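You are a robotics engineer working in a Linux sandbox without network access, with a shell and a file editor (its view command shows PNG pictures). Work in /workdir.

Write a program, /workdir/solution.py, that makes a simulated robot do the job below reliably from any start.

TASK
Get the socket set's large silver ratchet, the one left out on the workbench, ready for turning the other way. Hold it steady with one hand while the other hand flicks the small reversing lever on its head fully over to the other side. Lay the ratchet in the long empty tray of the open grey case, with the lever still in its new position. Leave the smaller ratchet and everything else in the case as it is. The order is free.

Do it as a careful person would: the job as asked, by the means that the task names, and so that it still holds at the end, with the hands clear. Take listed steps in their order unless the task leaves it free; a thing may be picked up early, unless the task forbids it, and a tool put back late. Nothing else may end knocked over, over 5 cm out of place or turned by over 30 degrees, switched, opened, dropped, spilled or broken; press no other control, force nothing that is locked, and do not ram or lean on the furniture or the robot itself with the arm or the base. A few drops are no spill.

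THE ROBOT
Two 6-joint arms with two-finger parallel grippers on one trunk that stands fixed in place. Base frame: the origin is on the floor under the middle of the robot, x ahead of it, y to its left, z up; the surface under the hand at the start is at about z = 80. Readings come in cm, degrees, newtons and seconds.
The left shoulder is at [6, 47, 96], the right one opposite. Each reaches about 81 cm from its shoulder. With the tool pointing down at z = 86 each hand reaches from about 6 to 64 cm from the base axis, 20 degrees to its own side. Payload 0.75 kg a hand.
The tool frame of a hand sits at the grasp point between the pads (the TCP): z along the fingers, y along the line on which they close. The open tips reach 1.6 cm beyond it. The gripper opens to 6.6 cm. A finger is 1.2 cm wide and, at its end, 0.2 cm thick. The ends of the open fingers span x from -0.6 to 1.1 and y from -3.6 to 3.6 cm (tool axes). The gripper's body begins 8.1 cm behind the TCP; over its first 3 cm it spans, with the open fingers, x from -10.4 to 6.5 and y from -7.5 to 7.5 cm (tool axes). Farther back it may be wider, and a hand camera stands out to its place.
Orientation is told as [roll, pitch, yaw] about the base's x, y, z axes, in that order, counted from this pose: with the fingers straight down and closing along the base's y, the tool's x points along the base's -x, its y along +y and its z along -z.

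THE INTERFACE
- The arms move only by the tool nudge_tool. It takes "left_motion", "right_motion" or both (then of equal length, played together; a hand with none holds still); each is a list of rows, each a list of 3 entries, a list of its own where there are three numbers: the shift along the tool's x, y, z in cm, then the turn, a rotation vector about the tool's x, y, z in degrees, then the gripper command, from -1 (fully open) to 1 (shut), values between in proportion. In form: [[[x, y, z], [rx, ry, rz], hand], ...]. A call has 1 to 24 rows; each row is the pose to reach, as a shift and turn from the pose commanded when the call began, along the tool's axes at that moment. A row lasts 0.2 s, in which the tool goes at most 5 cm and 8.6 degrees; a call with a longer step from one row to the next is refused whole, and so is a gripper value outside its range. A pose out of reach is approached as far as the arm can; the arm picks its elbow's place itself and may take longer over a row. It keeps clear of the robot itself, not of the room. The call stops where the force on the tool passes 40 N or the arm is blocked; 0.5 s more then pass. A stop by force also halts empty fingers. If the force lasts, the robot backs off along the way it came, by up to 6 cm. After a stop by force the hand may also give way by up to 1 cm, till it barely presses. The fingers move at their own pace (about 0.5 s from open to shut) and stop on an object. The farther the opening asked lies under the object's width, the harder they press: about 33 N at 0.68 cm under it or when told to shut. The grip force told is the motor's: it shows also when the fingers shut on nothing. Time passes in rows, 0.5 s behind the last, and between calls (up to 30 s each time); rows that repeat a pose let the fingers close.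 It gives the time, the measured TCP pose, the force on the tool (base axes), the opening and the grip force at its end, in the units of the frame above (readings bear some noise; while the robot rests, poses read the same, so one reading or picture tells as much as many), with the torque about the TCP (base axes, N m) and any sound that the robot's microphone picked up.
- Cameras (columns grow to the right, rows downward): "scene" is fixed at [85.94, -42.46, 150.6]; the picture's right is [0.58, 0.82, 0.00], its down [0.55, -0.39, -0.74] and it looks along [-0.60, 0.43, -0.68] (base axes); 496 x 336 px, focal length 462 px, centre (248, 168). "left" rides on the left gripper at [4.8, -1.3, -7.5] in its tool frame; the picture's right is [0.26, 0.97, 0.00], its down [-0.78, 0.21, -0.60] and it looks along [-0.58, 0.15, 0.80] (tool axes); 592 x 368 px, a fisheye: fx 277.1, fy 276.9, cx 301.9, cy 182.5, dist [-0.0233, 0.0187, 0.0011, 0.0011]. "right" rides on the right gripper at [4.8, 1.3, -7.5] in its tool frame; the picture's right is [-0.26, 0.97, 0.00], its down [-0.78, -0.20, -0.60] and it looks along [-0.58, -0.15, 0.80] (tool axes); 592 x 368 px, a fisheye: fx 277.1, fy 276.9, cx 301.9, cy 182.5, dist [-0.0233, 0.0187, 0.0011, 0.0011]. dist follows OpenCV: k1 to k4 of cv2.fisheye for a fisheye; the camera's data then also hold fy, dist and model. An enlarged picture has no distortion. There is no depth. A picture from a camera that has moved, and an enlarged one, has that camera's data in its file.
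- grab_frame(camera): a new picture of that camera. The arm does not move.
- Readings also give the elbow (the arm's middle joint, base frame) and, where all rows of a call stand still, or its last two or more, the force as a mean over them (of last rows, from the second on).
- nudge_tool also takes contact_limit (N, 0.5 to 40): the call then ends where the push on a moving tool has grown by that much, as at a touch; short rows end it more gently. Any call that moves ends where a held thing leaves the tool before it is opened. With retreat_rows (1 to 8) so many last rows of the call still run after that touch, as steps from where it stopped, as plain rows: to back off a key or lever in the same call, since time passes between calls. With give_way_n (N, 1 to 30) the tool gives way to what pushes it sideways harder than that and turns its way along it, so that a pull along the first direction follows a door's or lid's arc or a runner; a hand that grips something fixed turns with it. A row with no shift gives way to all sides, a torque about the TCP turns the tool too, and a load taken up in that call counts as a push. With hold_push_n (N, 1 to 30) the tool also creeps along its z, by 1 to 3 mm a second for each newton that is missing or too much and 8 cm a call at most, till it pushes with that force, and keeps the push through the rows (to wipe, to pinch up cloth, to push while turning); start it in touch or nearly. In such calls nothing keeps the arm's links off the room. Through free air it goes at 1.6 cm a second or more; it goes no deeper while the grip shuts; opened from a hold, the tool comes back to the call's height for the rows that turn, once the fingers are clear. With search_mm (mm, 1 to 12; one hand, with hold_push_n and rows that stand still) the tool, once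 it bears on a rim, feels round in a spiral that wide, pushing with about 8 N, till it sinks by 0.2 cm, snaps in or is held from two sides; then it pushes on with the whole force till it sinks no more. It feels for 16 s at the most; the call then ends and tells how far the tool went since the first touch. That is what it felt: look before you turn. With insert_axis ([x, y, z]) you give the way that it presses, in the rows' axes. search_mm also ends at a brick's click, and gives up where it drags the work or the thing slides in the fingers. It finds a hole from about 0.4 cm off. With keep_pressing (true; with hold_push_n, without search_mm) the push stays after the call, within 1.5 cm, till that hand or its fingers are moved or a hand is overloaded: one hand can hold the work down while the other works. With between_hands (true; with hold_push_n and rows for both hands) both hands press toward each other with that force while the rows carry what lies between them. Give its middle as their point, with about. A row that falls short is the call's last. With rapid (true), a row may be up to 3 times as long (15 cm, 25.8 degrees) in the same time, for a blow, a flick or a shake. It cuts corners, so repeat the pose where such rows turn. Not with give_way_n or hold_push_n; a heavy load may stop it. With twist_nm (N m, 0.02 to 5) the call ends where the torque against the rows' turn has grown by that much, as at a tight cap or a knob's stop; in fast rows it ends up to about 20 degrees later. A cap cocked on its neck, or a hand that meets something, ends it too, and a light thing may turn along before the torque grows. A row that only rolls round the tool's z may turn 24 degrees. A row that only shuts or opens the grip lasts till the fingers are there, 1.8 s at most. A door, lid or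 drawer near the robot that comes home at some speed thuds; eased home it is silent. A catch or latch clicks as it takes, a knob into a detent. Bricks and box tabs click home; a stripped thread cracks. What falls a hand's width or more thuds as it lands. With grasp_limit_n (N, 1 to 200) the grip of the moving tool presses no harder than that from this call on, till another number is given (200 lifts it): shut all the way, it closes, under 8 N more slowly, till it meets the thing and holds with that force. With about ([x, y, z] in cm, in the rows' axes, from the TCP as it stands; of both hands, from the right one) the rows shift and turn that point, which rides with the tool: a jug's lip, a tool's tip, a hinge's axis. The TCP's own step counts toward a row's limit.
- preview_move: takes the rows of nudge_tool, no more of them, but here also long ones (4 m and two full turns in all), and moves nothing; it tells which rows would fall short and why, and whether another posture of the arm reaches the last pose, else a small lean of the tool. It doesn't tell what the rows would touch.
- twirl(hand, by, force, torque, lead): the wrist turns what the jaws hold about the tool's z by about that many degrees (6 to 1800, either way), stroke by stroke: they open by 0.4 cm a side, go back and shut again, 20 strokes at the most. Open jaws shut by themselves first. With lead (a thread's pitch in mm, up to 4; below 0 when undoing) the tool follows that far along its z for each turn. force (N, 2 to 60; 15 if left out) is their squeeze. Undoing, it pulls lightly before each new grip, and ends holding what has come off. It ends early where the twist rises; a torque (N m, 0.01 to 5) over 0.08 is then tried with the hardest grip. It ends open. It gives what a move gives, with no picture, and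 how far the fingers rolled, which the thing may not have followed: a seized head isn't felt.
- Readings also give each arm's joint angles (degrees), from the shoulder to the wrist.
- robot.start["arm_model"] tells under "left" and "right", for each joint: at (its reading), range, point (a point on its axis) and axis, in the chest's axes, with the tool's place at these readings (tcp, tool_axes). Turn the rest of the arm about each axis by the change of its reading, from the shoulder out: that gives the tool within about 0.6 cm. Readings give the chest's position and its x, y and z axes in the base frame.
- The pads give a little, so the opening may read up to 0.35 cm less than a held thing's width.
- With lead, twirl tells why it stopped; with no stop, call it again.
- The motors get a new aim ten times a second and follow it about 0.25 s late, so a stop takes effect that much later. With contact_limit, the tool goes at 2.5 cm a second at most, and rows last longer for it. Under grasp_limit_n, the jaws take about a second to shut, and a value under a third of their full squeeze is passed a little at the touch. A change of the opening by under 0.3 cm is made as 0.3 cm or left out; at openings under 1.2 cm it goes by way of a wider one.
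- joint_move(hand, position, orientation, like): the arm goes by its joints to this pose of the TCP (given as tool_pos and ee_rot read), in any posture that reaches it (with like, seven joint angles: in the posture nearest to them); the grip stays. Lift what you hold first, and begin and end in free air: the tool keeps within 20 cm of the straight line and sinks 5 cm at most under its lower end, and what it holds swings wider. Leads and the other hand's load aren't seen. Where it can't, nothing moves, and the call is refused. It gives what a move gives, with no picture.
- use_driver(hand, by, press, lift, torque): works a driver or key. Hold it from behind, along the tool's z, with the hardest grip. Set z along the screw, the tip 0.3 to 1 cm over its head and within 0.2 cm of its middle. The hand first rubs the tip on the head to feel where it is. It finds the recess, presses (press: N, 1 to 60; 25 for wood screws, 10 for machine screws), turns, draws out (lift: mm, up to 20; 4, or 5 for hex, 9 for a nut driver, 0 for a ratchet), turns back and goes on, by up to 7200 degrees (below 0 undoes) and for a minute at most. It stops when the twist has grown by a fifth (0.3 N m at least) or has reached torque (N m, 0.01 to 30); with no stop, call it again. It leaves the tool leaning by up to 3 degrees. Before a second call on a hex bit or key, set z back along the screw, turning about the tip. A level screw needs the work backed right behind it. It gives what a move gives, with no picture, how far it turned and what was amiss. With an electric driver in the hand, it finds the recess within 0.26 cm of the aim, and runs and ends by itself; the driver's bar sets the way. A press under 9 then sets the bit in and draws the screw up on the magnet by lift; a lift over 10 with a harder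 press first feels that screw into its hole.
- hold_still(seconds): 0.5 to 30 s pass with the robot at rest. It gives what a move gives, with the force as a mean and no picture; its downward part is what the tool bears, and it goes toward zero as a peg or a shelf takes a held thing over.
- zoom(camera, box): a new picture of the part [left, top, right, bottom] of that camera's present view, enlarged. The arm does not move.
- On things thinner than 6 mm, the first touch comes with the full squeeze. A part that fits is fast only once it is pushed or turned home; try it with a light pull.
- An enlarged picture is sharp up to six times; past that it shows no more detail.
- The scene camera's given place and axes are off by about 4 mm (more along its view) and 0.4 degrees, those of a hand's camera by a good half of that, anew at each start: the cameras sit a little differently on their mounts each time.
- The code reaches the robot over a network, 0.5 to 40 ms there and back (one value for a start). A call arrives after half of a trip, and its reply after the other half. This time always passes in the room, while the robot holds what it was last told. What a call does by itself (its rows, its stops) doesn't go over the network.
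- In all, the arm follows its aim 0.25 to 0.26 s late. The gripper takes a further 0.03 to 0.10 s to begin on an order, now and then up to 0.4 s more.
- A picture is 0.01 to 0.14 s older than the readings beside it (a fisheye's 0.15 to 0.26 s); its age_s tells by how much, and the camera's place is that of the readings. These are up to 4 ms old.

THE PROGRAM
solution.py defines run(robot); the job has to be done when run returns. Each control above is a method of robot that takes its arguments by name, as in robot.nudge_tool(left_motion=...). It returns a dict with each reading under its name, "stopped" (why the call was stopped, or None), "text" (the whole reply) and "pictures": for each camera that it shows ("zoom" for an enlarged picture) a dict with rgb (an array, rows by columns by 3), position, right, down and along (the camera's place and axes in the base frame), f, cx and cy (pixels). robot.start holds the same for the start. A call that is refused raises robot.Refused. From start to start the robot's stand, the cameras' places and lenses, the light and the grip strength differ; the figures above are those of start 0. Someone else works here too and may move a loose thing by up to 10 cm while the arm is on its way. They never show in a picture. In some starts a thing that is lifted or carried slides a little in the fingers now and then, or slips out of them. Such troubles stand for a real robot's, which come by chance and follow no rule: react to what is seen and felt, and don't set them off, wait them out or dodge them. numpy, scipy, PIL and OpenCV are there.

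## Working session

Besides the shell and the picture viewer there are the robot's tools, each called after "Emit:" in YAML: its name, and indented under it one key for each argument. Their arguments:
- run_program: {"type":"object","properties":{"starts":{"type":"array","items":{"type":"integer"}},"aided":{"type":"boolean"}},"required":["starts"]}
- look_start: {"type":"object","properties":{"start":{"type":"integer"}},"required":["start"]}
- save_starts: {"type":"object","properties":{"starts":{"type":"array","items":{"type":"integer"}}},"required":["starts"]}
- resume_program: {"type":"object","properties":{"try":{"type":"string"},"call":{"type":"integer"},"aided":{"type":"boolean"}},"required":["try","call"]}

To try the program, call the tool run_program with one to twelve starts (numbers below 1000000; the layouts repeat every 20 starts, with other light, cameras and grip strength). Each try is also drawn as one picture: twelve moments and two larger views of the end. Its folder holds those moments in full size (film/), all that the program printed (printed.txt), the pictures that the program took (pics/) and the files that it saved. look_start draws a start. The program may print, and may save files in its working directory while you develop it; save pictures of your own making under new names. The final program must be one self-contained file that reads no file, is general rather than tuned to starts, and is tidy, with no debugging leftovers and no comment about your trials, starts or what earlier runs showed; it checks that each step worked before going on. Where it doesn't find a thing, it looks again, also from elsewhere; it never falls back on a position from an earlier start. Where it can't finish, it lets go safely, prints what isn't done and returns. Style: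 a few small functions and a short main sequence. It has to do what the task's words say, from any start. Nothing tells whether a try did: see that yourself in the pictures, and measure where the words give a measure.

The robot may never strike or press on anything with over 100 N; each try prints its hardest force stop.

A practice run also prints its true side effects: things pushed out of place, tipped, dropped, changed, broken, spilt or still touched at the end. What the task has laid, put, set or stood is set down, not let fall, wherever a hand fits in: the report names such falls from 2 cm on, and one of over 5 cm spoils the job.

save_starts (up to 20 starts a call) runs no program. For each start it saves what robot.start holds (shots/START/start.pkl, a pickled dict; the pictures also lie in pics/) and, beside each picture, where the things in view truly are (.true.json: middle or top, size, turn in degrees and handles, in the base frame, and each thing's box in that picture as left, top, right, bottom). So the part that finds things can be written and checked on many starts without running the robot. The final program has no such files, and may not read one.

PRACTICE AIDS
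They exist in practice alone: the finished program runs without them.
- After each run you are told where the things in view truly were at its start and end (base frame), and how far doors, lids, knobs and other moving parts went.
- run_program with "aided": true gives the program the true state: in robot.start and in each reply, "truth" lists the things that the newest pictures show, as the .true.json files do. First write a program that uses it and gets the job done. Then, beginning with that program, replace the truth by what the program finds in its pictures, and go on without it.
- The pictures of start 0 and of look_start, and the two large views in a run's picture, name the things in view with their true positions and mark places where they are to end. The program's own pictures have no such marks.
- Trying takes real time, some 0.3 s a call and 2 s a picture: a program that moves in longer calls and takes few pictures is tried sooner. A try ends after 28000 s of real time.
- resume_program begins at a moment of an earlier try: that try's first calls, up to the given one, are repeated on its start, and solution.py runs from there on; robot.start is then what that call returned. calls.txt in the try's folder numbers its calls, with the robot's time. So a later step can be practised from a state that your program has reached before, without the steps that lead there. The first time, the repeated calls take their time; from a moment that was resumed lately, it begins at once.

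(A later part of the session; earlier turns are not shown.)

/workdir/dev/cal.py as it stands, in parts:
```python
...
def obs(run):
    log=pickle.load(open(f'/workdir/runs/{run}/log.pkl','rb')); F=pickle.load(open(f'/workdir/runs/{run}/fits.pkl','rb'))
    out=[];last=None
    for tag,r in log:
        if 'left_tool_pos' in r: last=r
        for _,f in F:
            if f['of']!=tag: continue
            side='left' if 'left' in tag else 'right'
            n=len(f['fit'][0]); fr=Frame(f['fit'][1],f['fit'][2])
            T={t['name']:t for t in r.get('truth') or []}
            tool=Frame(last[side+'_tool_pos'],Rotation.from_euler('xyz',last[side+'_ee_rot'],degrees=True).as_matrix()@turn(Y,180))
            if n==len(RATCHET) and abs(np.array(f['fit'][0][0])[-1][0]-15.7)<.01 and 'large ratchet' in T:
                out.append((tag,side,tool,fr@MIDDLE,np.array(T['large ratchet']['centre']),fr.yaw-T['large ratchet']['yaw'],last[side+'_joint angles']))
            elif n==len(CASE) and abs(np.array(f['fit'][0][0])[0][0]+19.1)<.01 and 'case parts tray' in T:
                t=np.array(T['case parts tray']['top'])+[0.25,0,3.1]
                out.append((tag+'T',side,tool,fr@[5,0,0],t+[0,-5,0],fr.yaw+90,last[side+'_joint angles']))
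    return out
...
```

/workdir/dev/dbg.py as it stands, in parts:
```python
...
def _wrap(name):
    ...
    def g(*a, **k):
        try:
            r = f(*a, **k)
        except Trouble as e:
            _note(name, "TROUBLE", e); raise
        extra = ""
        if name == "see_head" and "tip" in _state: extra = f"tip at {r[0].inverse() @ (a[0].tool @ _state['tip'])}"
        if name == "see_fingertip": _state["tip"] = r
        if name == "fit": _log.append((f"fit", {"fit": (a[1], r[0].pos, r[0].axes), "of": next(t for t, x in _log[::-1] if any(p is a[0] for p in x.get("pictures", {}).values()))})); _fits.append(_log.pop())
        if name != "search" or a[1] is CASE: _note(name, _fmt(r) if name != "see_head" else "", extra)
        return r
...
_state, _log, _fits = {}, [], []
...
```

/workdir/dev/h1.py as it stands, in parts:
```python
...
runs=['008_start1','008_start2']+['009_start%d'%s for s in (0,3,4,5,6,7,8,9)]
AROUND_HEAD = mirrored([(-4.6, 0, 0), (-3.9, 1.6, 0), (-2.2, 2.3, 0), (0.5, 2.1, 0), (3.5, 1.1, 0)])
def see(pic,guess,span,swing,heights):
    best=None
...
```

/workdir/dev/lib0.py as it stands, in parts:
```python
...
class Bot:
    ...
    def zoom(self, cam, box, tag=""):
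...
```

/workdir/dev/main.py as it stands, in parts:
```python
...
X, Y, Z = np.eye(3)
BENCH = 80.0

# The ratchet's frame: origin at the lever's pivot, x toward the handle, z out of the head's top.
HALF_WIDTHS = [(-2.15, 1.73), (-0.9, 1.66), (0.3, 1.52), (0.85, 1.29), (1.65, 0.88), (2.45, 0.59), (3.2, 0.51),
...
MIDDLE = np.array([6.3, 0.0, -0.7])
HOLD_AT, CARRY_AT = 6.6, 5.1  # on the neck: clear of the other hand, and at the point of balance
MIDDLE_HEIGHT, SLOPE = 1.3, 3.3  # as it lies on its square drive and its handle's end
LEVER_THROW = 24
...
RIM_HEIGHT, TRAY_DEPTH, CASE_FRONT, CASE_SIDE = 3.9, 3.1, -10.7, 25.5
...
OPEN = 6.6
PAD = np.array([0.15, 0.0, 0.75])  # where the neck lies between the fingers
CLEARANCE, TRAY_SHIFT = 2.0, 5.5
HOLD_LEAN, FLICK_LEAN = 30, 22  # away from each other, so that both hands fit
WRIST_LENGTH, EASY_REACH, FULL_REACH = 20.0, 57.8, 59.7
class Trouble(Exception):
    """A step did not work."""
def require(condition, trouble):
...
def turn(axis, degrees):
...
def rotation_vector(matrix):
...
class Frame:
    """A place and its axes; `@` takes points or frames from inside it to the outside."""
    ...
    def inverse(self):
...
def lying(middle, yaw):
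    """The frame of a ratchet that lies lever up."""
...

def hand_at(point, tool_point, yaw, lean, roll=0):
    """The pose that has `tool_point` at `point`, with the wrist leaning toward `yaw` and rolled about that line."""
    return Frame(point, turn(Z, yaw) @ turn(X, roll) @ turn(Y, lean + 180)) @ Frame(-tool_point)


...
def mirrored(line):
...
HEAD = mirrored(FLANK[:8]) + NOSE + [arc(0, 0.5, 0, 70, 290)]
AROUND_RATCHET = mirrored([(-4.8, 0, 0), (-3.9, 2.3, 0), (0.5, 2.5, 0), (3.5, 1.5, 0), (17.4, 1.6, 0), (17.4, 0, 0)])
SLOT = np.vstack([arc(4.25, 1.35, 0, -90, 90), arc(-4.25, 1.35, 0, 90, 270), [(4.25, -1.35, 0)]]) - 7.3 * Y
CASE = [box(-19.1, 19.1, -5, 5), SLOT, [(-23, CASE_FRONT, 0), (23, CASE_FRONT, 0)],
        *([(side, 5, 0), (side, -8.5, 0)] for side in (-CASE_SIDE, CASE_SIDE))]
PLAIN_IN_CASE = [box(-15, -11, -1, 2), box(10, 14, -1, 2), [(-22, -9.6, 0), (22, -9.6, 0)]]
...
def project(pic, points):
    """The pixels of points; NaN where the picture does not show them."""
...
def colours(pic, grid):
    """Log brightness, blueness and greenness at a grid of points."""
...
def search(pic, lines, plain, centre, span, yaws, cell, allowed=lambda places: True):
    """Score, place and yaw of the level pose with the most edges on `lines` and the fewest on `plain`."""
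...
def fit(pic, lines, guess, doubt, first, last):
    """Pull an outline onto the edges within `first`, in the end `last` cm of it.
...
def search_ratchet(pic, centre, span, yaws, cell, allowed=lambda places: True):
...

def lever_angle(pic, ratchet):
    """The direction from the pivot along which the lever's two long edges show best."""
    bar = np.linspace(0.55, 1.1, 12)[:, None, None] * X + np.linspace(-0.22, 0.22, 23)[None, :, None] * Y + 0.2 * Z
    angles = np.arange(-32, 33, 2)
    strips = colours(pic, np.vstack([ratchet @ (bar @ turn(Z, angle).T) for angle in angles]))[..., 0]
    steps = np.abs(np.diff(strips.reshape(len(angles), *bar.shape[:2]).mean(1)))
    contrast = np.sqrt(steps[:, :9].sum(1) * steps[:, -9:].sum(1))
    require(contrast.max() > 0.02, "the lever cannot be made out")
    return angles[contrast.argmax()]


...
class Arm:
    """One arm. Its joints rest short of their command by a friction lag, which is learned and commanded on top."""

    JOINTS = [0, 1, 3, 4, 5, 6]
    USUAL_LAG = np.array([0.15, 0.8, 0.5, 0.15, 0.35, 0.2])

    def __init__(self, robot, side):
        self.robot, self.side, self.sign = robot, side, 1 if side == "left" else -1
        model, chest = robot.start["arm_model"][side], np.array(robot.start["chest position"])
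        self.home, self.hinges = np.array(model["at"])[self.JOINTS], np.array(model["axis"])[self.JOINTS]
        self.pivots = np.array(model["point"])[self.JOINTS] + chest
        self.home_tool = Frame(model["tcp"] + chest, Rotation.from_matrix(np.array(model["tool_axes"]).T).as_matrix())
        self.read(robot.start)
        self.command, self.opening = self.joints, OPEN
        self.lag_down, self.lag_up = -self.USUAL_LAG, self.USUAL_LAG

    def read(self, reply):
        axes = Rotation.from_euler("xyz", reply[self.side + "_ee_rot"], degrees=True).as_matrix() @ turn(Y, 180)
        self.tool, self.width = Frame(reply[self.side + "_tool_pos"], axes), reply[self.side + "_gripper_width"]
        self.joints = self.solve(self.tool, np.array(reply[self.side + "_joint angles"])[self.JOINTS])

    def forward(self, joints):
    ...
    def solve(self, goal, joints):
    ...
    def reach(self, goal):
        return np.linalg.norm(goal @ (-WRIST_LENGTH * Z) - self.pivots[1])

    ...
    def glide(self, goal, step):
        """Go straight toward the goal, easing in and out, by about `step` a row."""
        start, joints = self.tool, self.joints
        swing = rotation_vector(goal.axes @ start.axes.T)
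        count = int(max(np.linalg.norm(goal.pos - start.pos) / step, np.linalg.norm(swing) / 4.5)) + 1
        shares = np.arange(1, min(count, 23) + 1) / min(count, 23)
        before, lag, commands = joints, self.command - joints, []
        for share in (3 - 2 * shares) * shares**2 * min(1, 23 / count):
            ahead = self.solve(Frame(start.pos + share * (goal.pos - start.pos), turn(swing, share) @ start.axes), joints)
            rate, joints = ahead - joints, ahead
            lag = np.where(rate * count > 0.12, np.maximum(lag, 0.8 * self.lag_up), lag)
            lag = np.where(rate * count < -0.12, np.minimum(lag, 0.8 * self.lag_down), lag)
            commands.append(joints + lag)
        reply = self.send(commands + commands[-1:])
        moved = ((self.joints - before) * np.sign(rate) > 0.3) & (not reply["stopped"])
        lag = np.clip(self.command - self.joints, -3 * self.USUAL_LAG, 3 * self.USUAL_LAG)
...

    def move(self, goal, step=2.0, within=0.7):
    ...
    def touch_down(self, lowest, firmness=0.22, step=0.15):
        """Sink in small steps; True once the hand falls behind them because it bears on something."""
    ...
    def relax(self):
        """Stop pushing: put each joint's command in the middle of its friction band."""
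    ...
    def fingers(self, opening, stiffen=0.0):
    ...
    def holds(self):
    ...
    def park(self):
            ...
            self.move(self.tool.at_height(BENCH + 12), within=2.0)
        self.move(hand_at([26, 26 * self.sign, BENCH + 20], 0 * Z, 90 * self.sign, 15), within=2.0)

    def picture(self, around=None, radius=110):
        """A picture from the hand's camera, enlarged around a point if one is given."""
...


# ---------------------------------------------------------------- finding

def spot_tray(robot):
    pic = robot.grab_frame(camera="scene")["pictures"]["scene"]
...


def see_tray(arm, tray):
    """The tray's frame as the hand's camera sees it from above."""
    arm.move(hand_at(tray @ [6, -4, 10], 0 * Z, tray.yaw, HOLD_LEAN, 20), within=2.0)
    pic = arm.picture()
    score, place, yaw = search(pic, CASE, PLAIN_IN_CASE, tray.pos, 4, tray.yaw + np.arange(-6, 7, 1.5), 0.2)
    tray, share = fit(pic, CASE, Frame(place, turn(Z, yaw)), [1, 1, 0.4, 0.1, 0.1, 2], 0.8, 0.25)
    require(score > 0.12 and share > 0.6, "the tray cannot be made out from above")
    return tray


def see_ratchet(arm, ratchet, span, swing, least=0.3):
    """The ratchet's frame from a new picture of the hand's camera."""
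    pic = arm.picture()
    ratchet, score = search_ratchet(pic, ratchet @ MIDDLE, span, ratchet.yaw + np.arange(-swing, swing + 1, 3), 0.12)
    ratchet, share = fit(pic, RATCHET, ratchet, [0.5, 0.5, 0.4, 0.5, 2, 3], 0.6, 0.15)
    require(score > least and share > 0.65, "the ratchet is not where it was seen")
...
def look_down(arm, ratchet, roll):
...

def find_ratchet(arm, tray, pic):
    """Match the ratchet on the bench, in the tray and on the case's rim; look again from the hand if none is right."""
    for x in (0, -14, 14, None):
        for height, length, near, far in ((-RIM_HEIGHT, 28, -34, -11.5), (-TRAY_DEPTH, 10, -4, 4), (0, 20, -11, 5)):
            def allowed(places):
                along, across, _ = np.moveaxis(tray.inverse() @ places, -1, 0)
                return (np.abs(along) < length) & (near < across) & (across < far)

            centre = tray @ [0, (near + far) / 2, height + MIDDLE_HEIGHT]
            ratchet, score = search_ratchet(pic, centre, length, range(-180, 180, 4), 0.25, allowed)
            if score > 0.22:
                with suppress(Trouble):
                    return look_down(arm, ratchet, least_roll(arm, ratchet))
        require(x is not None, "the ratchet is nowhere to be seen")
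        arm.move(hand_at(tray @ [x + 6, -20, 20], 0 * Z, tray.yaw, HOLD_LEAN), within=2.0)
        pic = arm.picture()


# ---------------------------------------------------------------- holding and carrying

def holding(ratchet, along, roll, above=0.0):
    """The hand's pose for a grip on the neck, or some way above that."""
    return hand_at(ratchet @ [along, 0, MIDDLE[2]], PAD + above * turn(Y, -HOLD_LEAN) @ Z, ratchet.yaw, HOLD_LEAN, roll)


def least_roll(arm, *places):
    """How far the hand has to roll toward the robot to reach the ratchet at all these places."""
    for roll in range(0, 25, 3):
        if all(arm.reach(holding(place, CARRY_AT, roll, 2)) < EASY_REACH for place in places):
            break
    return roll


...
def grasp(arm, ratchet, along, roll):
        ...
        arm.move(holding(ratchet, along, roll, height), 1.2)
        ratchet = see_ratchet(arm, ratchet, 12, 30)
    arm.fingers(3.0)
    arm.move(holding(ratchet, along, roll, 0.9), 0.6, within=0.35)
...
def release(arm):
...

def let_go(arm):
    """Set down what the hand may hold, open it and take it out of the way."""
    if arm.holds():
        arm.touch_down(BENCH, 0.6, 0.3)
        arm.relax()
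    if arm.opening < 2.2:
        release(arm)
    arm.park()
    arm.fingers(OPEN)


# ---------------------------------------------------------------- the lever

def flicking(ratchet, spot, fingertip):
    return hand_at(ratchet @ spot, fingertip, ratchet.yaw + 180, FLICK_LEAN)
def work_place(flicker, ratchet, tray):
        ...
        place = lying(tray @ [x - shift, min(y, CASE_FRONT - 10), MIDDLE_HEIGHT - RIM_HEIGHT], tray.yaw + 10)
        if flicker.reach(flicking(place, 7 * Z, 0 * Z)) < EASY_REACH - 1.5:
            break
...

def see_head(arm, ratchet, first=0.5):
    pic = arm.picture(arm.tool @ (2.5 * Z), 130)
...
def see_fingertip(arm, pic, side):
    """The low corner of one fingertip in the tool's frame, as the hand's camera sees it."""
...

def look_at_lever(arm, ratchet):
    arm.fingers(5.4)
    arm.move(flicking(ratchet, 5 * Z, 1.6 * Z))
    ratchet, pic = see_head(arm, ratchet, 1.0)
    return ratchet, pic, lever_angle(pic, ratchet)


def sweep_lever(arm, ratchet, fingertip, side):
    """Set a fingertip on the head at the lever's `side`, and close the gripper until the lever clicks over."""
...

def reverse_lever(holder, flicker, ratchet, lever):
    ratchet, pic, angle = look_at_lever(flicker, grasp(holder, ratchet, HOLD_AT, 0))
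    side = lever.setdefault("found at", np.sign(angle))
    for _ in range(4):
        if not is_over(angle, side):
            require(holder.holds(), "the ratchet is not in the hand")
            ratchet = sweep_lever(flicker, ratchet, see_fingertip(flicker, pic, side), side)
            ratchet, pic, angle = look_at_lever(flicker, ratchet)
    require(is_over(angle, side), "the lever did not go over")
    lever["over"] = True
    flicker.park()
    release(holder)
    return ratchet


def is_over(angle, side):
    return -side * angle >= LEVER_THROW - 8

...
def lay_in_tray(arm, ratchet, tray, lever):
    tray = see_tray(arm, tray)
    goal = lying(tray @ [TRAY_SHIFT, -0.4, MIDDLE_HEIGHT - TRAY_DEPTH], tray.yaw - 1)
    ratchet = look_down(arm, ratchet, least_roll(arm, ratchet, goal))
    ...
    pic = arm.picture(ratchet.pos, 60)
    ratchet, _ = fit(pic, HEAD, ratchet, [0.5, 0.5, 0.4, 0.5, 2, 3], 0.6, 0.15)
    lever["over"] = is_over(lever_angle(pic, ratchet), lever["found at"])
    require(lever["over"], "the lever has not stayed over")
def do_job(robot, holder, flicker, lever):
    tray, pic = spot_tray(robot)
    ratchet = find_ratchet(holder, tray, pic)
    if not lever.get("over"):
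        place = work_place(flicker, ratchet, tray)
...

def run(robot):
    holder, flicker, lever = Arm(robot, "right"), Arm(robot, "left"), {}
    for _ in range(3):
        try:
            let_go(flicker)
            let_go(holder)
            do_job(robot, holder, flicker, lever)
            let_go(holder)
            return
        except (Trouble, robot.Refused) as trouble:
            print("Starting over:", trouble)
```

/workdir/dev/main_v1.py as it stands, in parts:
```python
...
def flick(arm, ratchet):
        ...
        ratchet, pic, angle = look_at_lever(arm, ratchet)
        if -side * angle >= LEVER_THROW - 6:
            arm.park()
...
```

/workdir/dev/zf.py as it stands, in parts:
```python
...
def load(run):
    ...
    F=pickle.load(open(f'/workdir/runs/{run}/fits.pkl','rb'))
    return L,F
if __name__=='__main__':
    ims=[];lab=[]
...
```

```bash
cd /workdir/dev; cp main.py main_v2.py; python - <<'EOF'
import re
s=open('main.py').read()
def rep(a,b,n=1):
    global s
    assert s.count(a)>=1,a
    if n==1: assert s.count(a)==1,a
    s=s.replace(a,b)
def fun(name,new):
    global s
    m=re.search(r'^def '+name+r'\(.*?(?=^\n\n(?:def |class |# ---)|\Z)',s,re.S|re.M)
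    assert m,name
    s=s[:m.start()]+(new.strip('\n')+'\n' if new else '')+s[m.end()+(0 if new else 2):]

rep("HOLD_LEAN, FLICK_LEAN = 30, 22  # away from each other, so that both hands fit","LEAN = 30  # away from each other, so that both hands fit")
rep("HOLD_LEAN","LEAN",0)
rep("""def hand_at(point, tool_point, yaw, lean, roll=0):
    \"\"\"The pose that has `tool_point` at `point`, with the wrist leaning toward `yaw` and rolled about that line.\"\"\"
    return Frame(point, turn(Z, yaw) @ turn(X, roll) @ turn(Y, lean + 180)) @ Frame(-tool_point)""",
"""def hand_at(point, yaw, roll=0, tool_point=(0, 0, 0)):
    \"\"\"The pose that has `tool_point` at `point`, with the wrist leaning toward `yaw` and rolled about that line.\"\"\"
    return Frame(point, turn(Z, yaw) @ turn(X, roll) @ turn(Y, LEAN + 180)) @ Frame(tool_point).inverse()""")
rep("SLOT = np.vstack","AROUND_HEAD = mirrored([(-4.6, 0, 0), (-3.9, 1.6, 0), (-2.2, 2.3, 0), (0.5, 2.1, 0), (3.5, 1.1, 0)])\nSLOT = np.vstack")
fun('lever_angle','''
def lever_angle(pic, ratchet):
    """The direction of the lever's long edges: the one along which a strip from the pivot is most sharply striped."""
    bar = np.linspace(-0.1, 1.15, 24)[:, None, None] * X + np.linspace(-0.35, 0.35, 29)[None, :, None] * Y + 0.2 * Z
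    angles = np.arange(-36, 37, 2)
    strips = colours(pic, np.vstack([ratchet @ (bar @ turn(Z, angle).T) for angle in angles]))[..., 0]
    sharpness = np.linalg.norm(np.diff(strips.reshape(len(angles), *bar.shape[:2]).mean(1), 2), axis=1)
    require(sharpness.max() > 4 * np.median(sharpness), "the lever cannot be made out")
    return angles[sharpness.argmax()]
''')
# arm: skew
rep('''    """One arm. Its joints rest short of their command by a friction lag, which is learned and commanded on top."""''',
'''    """One arm.

    Its joints rest short of their command by a friction lag, which is learned and commanded on top. Its hand is
    truly turned by `skew` from how it reads; `tool`, all goals and all pictures are in the true axes.
    """''')
rep("""        self.read(robot.start)
""","""        self.skew = Frame([0, 0, 0])
        self.read(robot.start)
""")
rep("""        self.tool, self.width = Frame(reply[self.side + "_tool_pos"], axes), reply[self.side + "_gripper_width"]
        self.joints = self.solve(self.tool, np.array(reply[self.side + "_joint angles"])[self.JOINTS])
""","""        self.reading = Frame(reply[self.side + "_tool_pos"], axes)
        self.joints = self.solve(self.reading, np.array(reply[self.side + "_joint angles"])[self.JOINTS])
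        self.width, self.squeeze = reply[self.side + "_gripper_width"], reply[self.side + "_gripper_force"]

    @property
    def tool(self):
        return self.reading @ self.skew

    def align(self, seen, true_axes):
        \"\"\"Learn the skew from a frame just seen whose true axes are known; gives that frame as it truly lies.\"\"\"
        in_hand = self.tool.inverse() @ seen
        self.skew = Frame([0, 0, 0], self.reading.axes.T @ true_axes @ in_hand.axes.T)
        return self.tool @ in_hand
""")
rep("return np.linalg.norm(goal @ (-WRIST_LENGTH * Z) - self.pivots[1])","return np.linalg.norm(goal @ self.skew.inverse() @ (-WRIST_LENGTH * Z) - self.pivots[1])")
rep("        start, joints = self.tool, self.joints\n","        start, goal, joints = self.reading, goal @ self.skew.inverse(), self.joints\n")
rep("hand_at([26, 26 * self.sign, BENCH + 20], 0 * Z, 90 * self.sign, 15)","hand_at([26, 26 * self.sign, BENCH + 20], 90 * self.sign)")
a=s.index("    def picture(self"); b=s.index("# ---------------------------------------------------------------- finding")
s=s[:a]+'''    def picture(self, around=None, radius=130):
        """A picture from the hand's camera, enlarged around a point if one is given."""
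        if around is None:
            pic = self.robot.grab_frame(camera=self.side)["pictures"][self.side]
        else:
            lens = self.robot.start["pictures"][self.side]
            centre = project(lens, self.home_tool @ (self.tool.inverse() @ around))
            require(np.isfinite(centre).all(), "the ratchet is out of the camera's view")
            centre = np.clip(centre, radius, np.array(lens["rgb"].shape[1::-1]) - radius)
            corners = [int(value) for value in (*(centre - radius), *(centre + radius))]
            pic = self.robot.zoom(camera=self.side, box=corners)["pictures"]["zoom"]
        truly = self.tool @ self.reading.inverse()
        axes = {name: truly.axes @ pic[name] for name in ("right", "down", "along")}
        return {**pic, **axes, "position": truly @ pic["position"]}


'''+s[b:]
fun('spot_tray','''
def spot_tray(pic):
    score, place, yaw = search(pic, CASE, PLAIN_IN_CASE, [55, 0, BENCH + RIM_HEIGHT], 35, range(-150, -29, 2), 0.3)
    require(score > 0.3, "the case's tray is not in view")
    return fit(pic, CASE, Frame(place, turn(Z, yaw)), [1, 1, 0.1, 0.1, 0.1, 2], 0.8, 0.4)[0]
''')
fun('see_tray','''
def see_tray(arm, tray):
    """The tray's frame as the hand sees it from above; as the tray is level, this also shows the hand's skew."""
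    arm.move(hand_at(tray @ [6, -4, 10], tray.yaw, 20), within=2.0)
    pic = arm.picture()
    score, place, yaw = search(pic, CASE, PLAIN_IN_CASE, tray.pos, 4, tray.yaw + np.arange(-9, 10, 1.5), 0.2)
    seen, share = fit(pic, CASE, Frame(place, turn(Z, yaw)), [2, 2, 2, 4, 4, 4], 1.4, 0.2)
    require(score > 0.08 and share > 0.75, "the tray cannot be made out from above")
    return arm.align(seen, turn(Z, tray.yaw))
''')
fun('find_ratchet','''
def find_ratchet(arm, tray, pic):
    """Match the ratchet on the bench, in the tray and on the case's rim, and confirm it from above."""
    for height, length, near, far in ((-RIM_HEIGHT, 28, -34, -11.5), (-TRAY_DEPTH, 10, -4, 4), (0, 20, -11, 5)):
        def allowed(places):
            along, across, _ = np.moveaxis(tray.inverse() @ places, -1, 0)
            return (np.abs(along) < length) & (near < across) & (across < far)

        centre = tray @ [0, (near + far) / 2, height + MIDDLE_HEIGHT]
        ratchet, score = search_ratchet(pic, centre, length, range(-180, 180, 4), 0.25, allowed)
        if score > 0.22:
            with suppress(Trouble):
                return look_down(arm, ratchet, least_roll(arm, ratchet))
    raise Trouble("the ratchet is not in view")


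def views(robot, arm):
    """Pictures of the bench: from the scene camera, then from the hand at several places."""
    yield robot.grab_frame(camera="scene")["pictures"]["scene"]
    for y in (-14, 0, -28):
        arm.move(hand_at([42, y, BENCH + 24], -90), within=2.0)
        yield arm.picture()


def survey(robot, arm):
    tray = None
    for pic in views(robot, arm):
        with suppress(Trouble):
            tray = tray or see_tray(arm, spot_tray(pic))
            return tray, find_ratchet(arm, tray, pic)
    raise Trouble(f"the {'ratchet' if tray else 'tray'} is nowhere to be seen")
''')
rep("hand_at(ratchet @ [along, 0, MIDDLE[2]], PAD + above * turn(Y, -LEAN) @ Z, ratchet.yaw, LEAN, roll)","hand_at(ratchet @ [along, 0, MIDDLE[2]], ratchet.yaw, roll, PAD + above * turn(Y, -LEAN) @ Z)")
rep("""        ratchet = see_ratchet(arm, ratchet, 12, 30)
""","""        expected, ratchet = ratchet, see_ratchet(arm, ratchet, 12, 30)
        require(np.linalg.norm(ratchet @ MIDDLE - expected @ MIDDLE) < 2.5, "the ratchet has been moved")
""")
fun('let_go','''
def let_go(arm):
    """Set down what the hand may hold, open it and take it out of the way."""
    if arm.holds():
        arm.touch_down(BENCH, 0.6, 0.3)
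        arm.relax()
    with suppress(Trouble):
        if arm.opening < 2.2:
            release(arm)
        arm.park()
    arm.fingers(OPEN)
''')
fun('flicking','''
def flicking(spot, fingertip=1.6 * Z):
    """The flicking hand's pose with a fingertip at the frame `spot`, closing along its y."""
    return hand_at(spot.pos, spot.yaw + 180, 0, fingertip)


def beside_lever(side):
    """Where on the head a fingertip lands, square to a lever that lies at this side."""
    return Frame([0, 0, 0], turn(Z, side * LEVER_THROW)) @ Frame([0.8, 0.6 * side, 0])
''')
rep("if flicker.reach(flicking(place, 7 * Z, 0 * Z)) < EASY_REACH - 1.5:","if all(flicker.reach(flicking(place @ beside_lever(side)) + 5 * Z) < EASY_REACH - 1.5 for side in (-1, 1)):")
fun('see_head','''
def see_head(arm, ratchet, radius=130):
    """The ratchet's frame from an enlarged picture of its head, and that picture."""
    pic, yaws = arm.picture(ratchet @ (0.5 * X), radius), ratchet.yaw + np.arange(-12, 13, 4)
    matches = [search(pic, HEAD, AROUND_HEAD, ratchet.pos + (rise - 0.3) * Z, 4, yaws, 0.07) for rise in range(-2, 3)]
    score, place, yaw = max(matches, key=lambda match: match[0])
    ratchet, share = fit(pic, HEAD, lying(place, yaw).placed(place + 0.3 * Z), [0.5, 0.5, 1.5, 0.5, 2, 4], 0.4, 0.15)
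    require(score > 0.3 and share > 0.85, "the ratchet's head cannot be made out")
    return ratchet, pic
'''.replace("lying(place, yaw).placed(place + 0.3 * Z)","guess").replace("    ratchet, share = fit","    guess = Frame(place + 0.3 * Z, lying(place, yaw).axes)\n    ratchet, share = fit"))
rep("def see_head(arm, ratchet, radius=130):","def see_head(arm, ratchet, centre=None):") if 0 else None
fun('look_at_lever','''
def look_at_lever(arm, ratchet):
    arm.fingers(5.4)
    arm.move(flicking(ratchet) + 5 * Z)
    pic = arm.picture(arm.tool @ (2.5 * Z))
    ratchet = see_head(pic, ratchet)
    return ratchet, pic, lever_angle(pic, ratchet)
''')
fun('see_head','''
def see_head(pic, ratchet):
    """The ratchet's frame from an enlarged picture of its head."""
    yaws = ratchet.yaw + np.arange(-12, 13, 4)
    matches = [search(pic, HEAD, AROUND_HEAD, ratchet.pos + (rise - 0.3) * Z, 4, yaws, 0.07) for rise in range(-2, 3)]
    score, place, yaw = max(matches, key=lambda match: match[0])
    guess = Frame(place + 0.3 * Z, lying(place, yaw).axes)
    ratchet, share = fit(pic, HEAD, guess, [0.5, 0.5, 1.5, 0.5, 2, 4], 0.4, 0.15)
    require(score > 0.3 and share > 0.85, "the ratchet's head cannot be made out")
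    return ratchet
''')
fun('sweep_lever','''
def sweep_lever(arm, ratchet, spot, fingertip):
    """Set a fingertip on the head at `spot`, and close the gripper until the lever clicks over."""
    for height in (3.0, 1.4, 0.6):
        arm.glide(flicking(ratchet @ spot, fingertip) + height * Z, 0.6)
        ratchet = see_head(arm.picture(arm.tool @ (2.5 * Z)), ratchet)
    landed = arm.touch_down(flicking(ratchet @ spot, fingertip).pos[2] - 0.5, 0.25)
    ratchet = see_head(arm.picture(arm.tool @ (2.5 * Z)), ratchet)
    miss = (ratchet @ spot).inverse() @ (arm.tool @ fingertip)
    if landed and (np.abs(miss) < [0.35, 0.45, 0.45]).all():
        rest = arm.joints
        for opening in np.arange(arm.width - 0.8, 0.3, -0.4):
            reply = arm.fingers(opening, stiffen=0.6 * (rest - arm.joints))
            if "click" in str(reply.get("heard")) or arm.squeeze > 12:
                break
        arm.relax()
        arm.fingers(arm.width + 1.0)
    arm.move(arm.tool + 3 * Z, 1.0, within=1.0)
    return ratchet
''')
fun('reverse_lever','''
def reverse_lever(holder, flicker, ratchet, lever):
    held = grasp(holder, ratchet, HOLD_AT, 0)
    ratchet, pic, angle = look_at_lever(flicker, held)
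    side = lever.setdefault("found at", np.sign(angle))
    for _ in range(5):
        if not is_over(angle, side):
            require(holder.holds(), "the ratchet is not in the hand")
            ratchet = sweep_lever(flicker, ratchet, beside_lever(side), see_fingertip(flicker, pic, side))
            ratchet, pic, angle = look_at_lever(flicker, ratchet)
    require(is_over(angle, side), "the lever did not go over")
    lever["over"] = True
    flicker.park()
    release(holder)
    return held
''')
rep("LEVER_THROW - 8","LEVER_THROW - 6")
rep("[TRAY_SHIFT, -0.4, MIDDLE_HEIGHT - TRAY_DEPTH], tray.yaw - 1)","[TRAY_SHIFT, 0, MIDDLE_HEIGHT - TRAY_DEPTH], tray.yaw)")
rep("""    ratchet, _ = fit(pic, HEAD, ratchet, [0.5, 0.5, 0.4, 0.5, 2, 3], 0.6, 0.15)
    lever["over"] = is_over(lever_angle(pic, ratchet), lever["found at"])""","""    lever["over"] = is_over(lever_angle(pic, see_head(pic, ratchet)), lever["found at"])""")
rep("""    tray, pic = spot_tray(robot)
    ratchet = find_ratchet(holder, tray, pic)
""","""    tray, ratchet = survey(robot, holder)
""")
fun('run','''
def run(robot):
    holder, flicker, lever = Arm(robot, "right"), Arm(robot, "left"), {}
    for _ in range(ATTEMPTS):
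        try:
            let_go(flicker)
            let_go(holder)
            do_job(robot, holder, flicker, lever)
            print("Done: the lever is reversed and the ratchet lies in the tray.")
            break
        except (Trouble, robot.Refused) as trouble:
            print("A step failed:", trouble)
    else:
        print("Not done:", "laying the ratchet in the tray." if lever.get("over") else "the lever and the tray.")
    for arm in (flicker, holder):
        with suppress(robot.Refused):
            let_go(arm)
''')
rep("BENCH = 80.0\n","BENCH = 80.0\nATTEMPTS = 8\n")
open('main.py','w').write(s)

d=open('dbg.py').read()
d=d.replace('''        if name == "see_head" and "tip" in _state: extra = f"tip at {r[0].inverse() @ (a[0].tool @ _state['tip'])}"
        if name == "see_fingertip": _state["tip"] = r
''','''        if name == "see_head" and "tip" in _state: extra = f"tip at {(r @ beside_lever(-1)).inverse() @ (_state['arm'].tool @ _state['tip'])}"
        if name == "see_fingertip": _state["tip"] = r; _state["arm"] = a[0]
        if name == "see_tray": extra = f"skew {rotation_vector(a[0].skew.axes)}"
''')
d=d.replace('any(p is a[0] for p in','any(p["rgb"] is a[0]["rgb"] for p in').replace('''{"fit": (a[1], r[0].pos, r[0].axes),''','''{"fit": (a[1], r[0].pos, r[0].axes), "cam": {k: v for k, v in a[0].items() if k in ("position", "right", "down", "along")},''')
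d=d.replace('if name != "search" or a[1] is CASE:','if name != "search" or a[1] is CASE or (a[1] is HEAD and r[0] > 0.4):')
open('dbg.py','w').write(d)
z=open('zf.py').read()
z=z.replace("    return L,F\n","""    for _,f in F:
        for p in L[f['of']]['pictures'].values():
            if 'cam' in f: p.setdefault('raw',{k:p[k] for k in f['cam']}); p.update(f['cam'])
    return L,F
""")
open('zf.py','w').write(z)
EOF
python -m pyflakes main.py; sed -n '/--- the lever/,$p' main.py
cat > k3.py <<'EOF'
from data import *
L=pickle.load(open('levers.pkl','rb'))
for run,tag,pic,p,A,now,a,h in L:
    try: r=lever_angle(pic,Frame(p,A))
    except Trouble: print(run,tag,'unclear'); continue
    if abs(r-now)>2.5: print(run,tag,r,now)
E=[]
for s in range(40):
    st=pickle.load(open(f'/workdir/shots/{s}/start.pkl','rb'))
    import json
    T=[t for t in json.load(open(f'/workdir/shots/{s}/pics/000_scene.true.json')) if t['name']=='case parts tray'][0]
    f=spot_tray(st['pictures']['scene']); E.append([*(f.pos-T['top']),f.yaw+90])
E=np.array(E); print(E.mean(0),E.std(0),np.abs(E-E.mean(0)).max(0))
EOF
python k3.py
```

```text
# ---------------------------------------------------------------- the lever

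def flicking(spot, fingertip=1.6 * Z):
    """The flicking hand's pose with a fingertip at the frame `spot`, closing along its y."""
    return hand_at(spot.pos, spot.yaw + 180, 0, fingertip)


def beside_lever(side):
    """Where on the head a fingertip lands, square to a lever that lies at this side."""
    return Frame([0, 0, 0], turn(Z, side * LEVER_THROW)) @ Frame([0.8, 0.6 * side, 0])


def work_place(flicker, ratchet, tray):
    """The nearest place on the bench where the flicking hand has reach and room."""
    x, y, _ = tray.inverse() @ (ratchet @ MIDDLE)
    for shift in range(0, 40, 2):
        place = lying(tray @ [x - shift, min(y, CASE_FRONT - 10), MIDDLE_HEIGHT - RIM_HEIGHT], tray.yaw + 10)
        if all(flicker.reach(flicking(place @ beside_lever(side)) + 5 * Z) < EASY_REACH - 1.5 for side in (-1, 1)):
            break
    return place


def see_head(pic, ratchet):
    """The ratchet's frame from an enlarged picture of its head."""
    yaws = ratchet.yaw + np.arange(-12, 13, 4)
    matches = [search(pic, HEAD, AROUND_HEAD, ratchet.pos + (rise - 0.3) * Z, 4, yaws, 0.07) for rise in range(-2, 3)]
    score, place, yaw = max(matches, key=lambda match: match[0])
    guess = Frame(place + 0.3 * Z, lying(place, yaw).axes)
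    ratchet, share = fit(pic, HEAD, guess, [0.5, 0.5, 1.5, 0.5, 2, 4], 0.4, 0.15)
    require(score > 0.3 and share > 0.85, "the ratchet's head cannot be made out")
    return ratchet


def see_fingertip(arm, pic, side):
    """The low corner of one fingertip in the tool's frame, as the hand's camera sees it."""
    fingers, share = fit(pic, finger_lines(arm.width), arm.tool, [0.4, 0.4, 0.4, 0.1, 0.1, 0.1], 0.6, 0.1)
    require(share > 0.65, "the fingertips cannot be made out")
    return arm.tool.inverse() @ (fingers @ [-0.35, -side * arm.width / 2, 1.6])


def look_at_lever(arm, ratchet):
    arm.fingers(5.4)
    arm.move(flicking(ratchet) + 5 * Z)
    pic = arm.picture(arm.tool @ (2.5 * Z))
    ratchet = see_head(pic, ratchet)
    return ratchet, pic, lever_angle(pic, ratchet)


def sweep_lever(arm, ratchet, spot, fingertip):
    """Set a fingertip on the head at `spot`, and close the gripper until the lever clicks over."""
    for height in (3.0, 1.4, 0.6):
        arm.glide(flicking(ratchet @ spot, fingertip) + height * Z, 0.6)
        ratchet = see_head(arm.picture(arm.tool @ (2.5 * Z)), ratchet)
    landed = arm.touch_down(flicking(ratchet @ spot, fingertip).pos[2] - 0.5, 0.25)
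    ratchet = see_head(arm.picture(arm.tool @ (2.5 * Z)), ratchet)
    miss = (ratchet @ spot).inverse() @ (arm.tool @ fingertip)
    if landed and (np.abs(miss) < [0.35, 0.45, 0.45]).all():
        rest = arm.joints
        for opening in np.arange(arm.width - 0.8, 0.3, -0.4):
            reply = arm.fingers(opening, stiffen=0.6 * (rest - arm.joints))
            if "click" in str(reply.get("heard")) or arm.squeeze > 12:
                break
        arm.relax()
        arm.fingers(arm.width + 1.0)
    arm.move(arm.tool + 3 * Z, 1.0, within=1.0)
    return ratchet


def reverse_lever(holder, flicker, ratchet, lever):
    held = grasp(holder, ratchet, HOLD_AT, 0)
    ratchet, pic, angle = look_at_lever(flicker, held)
    side = lever.setdefault("found at", np.sign(angle))
    for _ in range(5):
        if not is_over(angle, side):
            require(holder.holds(), "the ratchet is not in the hand")
            ratchet = sweep_lever(flicker, ratchet, beside_lever(side), see_fingertip(flicker, pic, side))
            ratchet, pic, angle = look_at_lever(flicker, ratchet)
    require(is_over(angle, side), "the lever did not go over")
    lever["over"] = True
    flicker.park()
    release(holder)
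    return held


def is_over(angle, side):
    return -side * angle >= LEVER_THROW - 6


# ---------------------------------------------------------------- the job

def lay_in_tray(arm, ratchet, tray, lever):
    tray = see_tray(arm, tray)
    goal = lying(tray @ [TRAY_SHIFT, 0, MIDDLE_HEIGHT - TRAY_DEPTH], tray.yaw)
    ratchet = look_down(arm, ratchet, least_roll(arm, ratchet, goal))
    ratchet = transfer(arm, ratchet, goal, tray.pos[2])
    ends = tray.inverse() @ (ratchet @ [(-3.9, 0, 0), (16.4, 0, 0)])
    require((np.abs(ends[:, :2]) < [19, 4.5]).all() and (ends[:, 2] < 0.5).all(), "the ratchet is not in the tray")
    pic = arm.picture(ratchet.pos, 60)
    lever["over"] = is_over(lever_angle(pic, see_head(pic, ratchet)), lever["found at"])
    require(lever["over"], "the lever has not stayed over")


def do_job(robot, holder, flicker, lever):
    tray, ratchet = survey(robot, holder)
    if not lever.get("over"):
        place = work_place(flicker, ratchet, tray)
        if np.linalg.norm(place.pos - ratchet.pos) > 3 or abs(place.yaw - ratchet.yaw) > 12:
            ratchet = transfer(holder, ratchet, place, BENCH if ratchet.pos[2] < BENCH + 2.8 else tray.pos[2])
        ratchet = reverse_lever(holder, flicker, ratchet, lever)
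    lay_in_tray(holder, ratchet, tray, lever)


def run(robot):
    holder, flicker, lever = Arm(robot, "right"), Arm(robot, "left"), {}
    for _ in range(ATTEMPTS):
        try:
            let_go(flicker)
            let_go(holder)
            do_job(robot, holder, flicker, lever)
            print("Done: the lever is reversed and the ratchet lies in the tray.")
            break
        except (Trouble, robot.Refused) as trouble:
            print("A step failed:", trouble)
    else:
        print("Not done:", "laying the ratchet in the tray." if lever.get("over") else "the lever and the tray.")
    for arm in (flicker, holder):
        with suppress(robot.Refused):
            let_go(arm)
009_start9 212leftz unclear
python3.13: No module named pyflakes
Traceback (most recent call last):
  File "/workdir/dev/k3.py", line 11, in <module>
    T=[t for t in json.load(open(f'/workdir/shots/{s}/pics/000_scene.true.json')) if t['name']=='case parts tray'][0]
                                                                                     ~^^^^^^^^
TypeError: string indices must be integers, not 'str'
```

```bash
cd /workdir/dev; sed -i "s/T=\[t for t in json.load(open(f'\/workdir\/shots\/{s}\/pics\/000_scene.true.json'))/T=[t for t in json.load(open(f'\/workdir\/shots\/{s}\/pics\/000_scene.true.json'))['things']/" k3.py; python k3.py; cat main.py dbg.py > ../solution.py; python -c "import ast;ast.parse(open('/workdir/solution.py').read())"
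```

```text
009_start9 212leftz unclear
[ 0.2   0.02  3.1  -0.04] [0.56 0.63 0.   0.2 ] [1.1  1.67 0.01 0.44]
```

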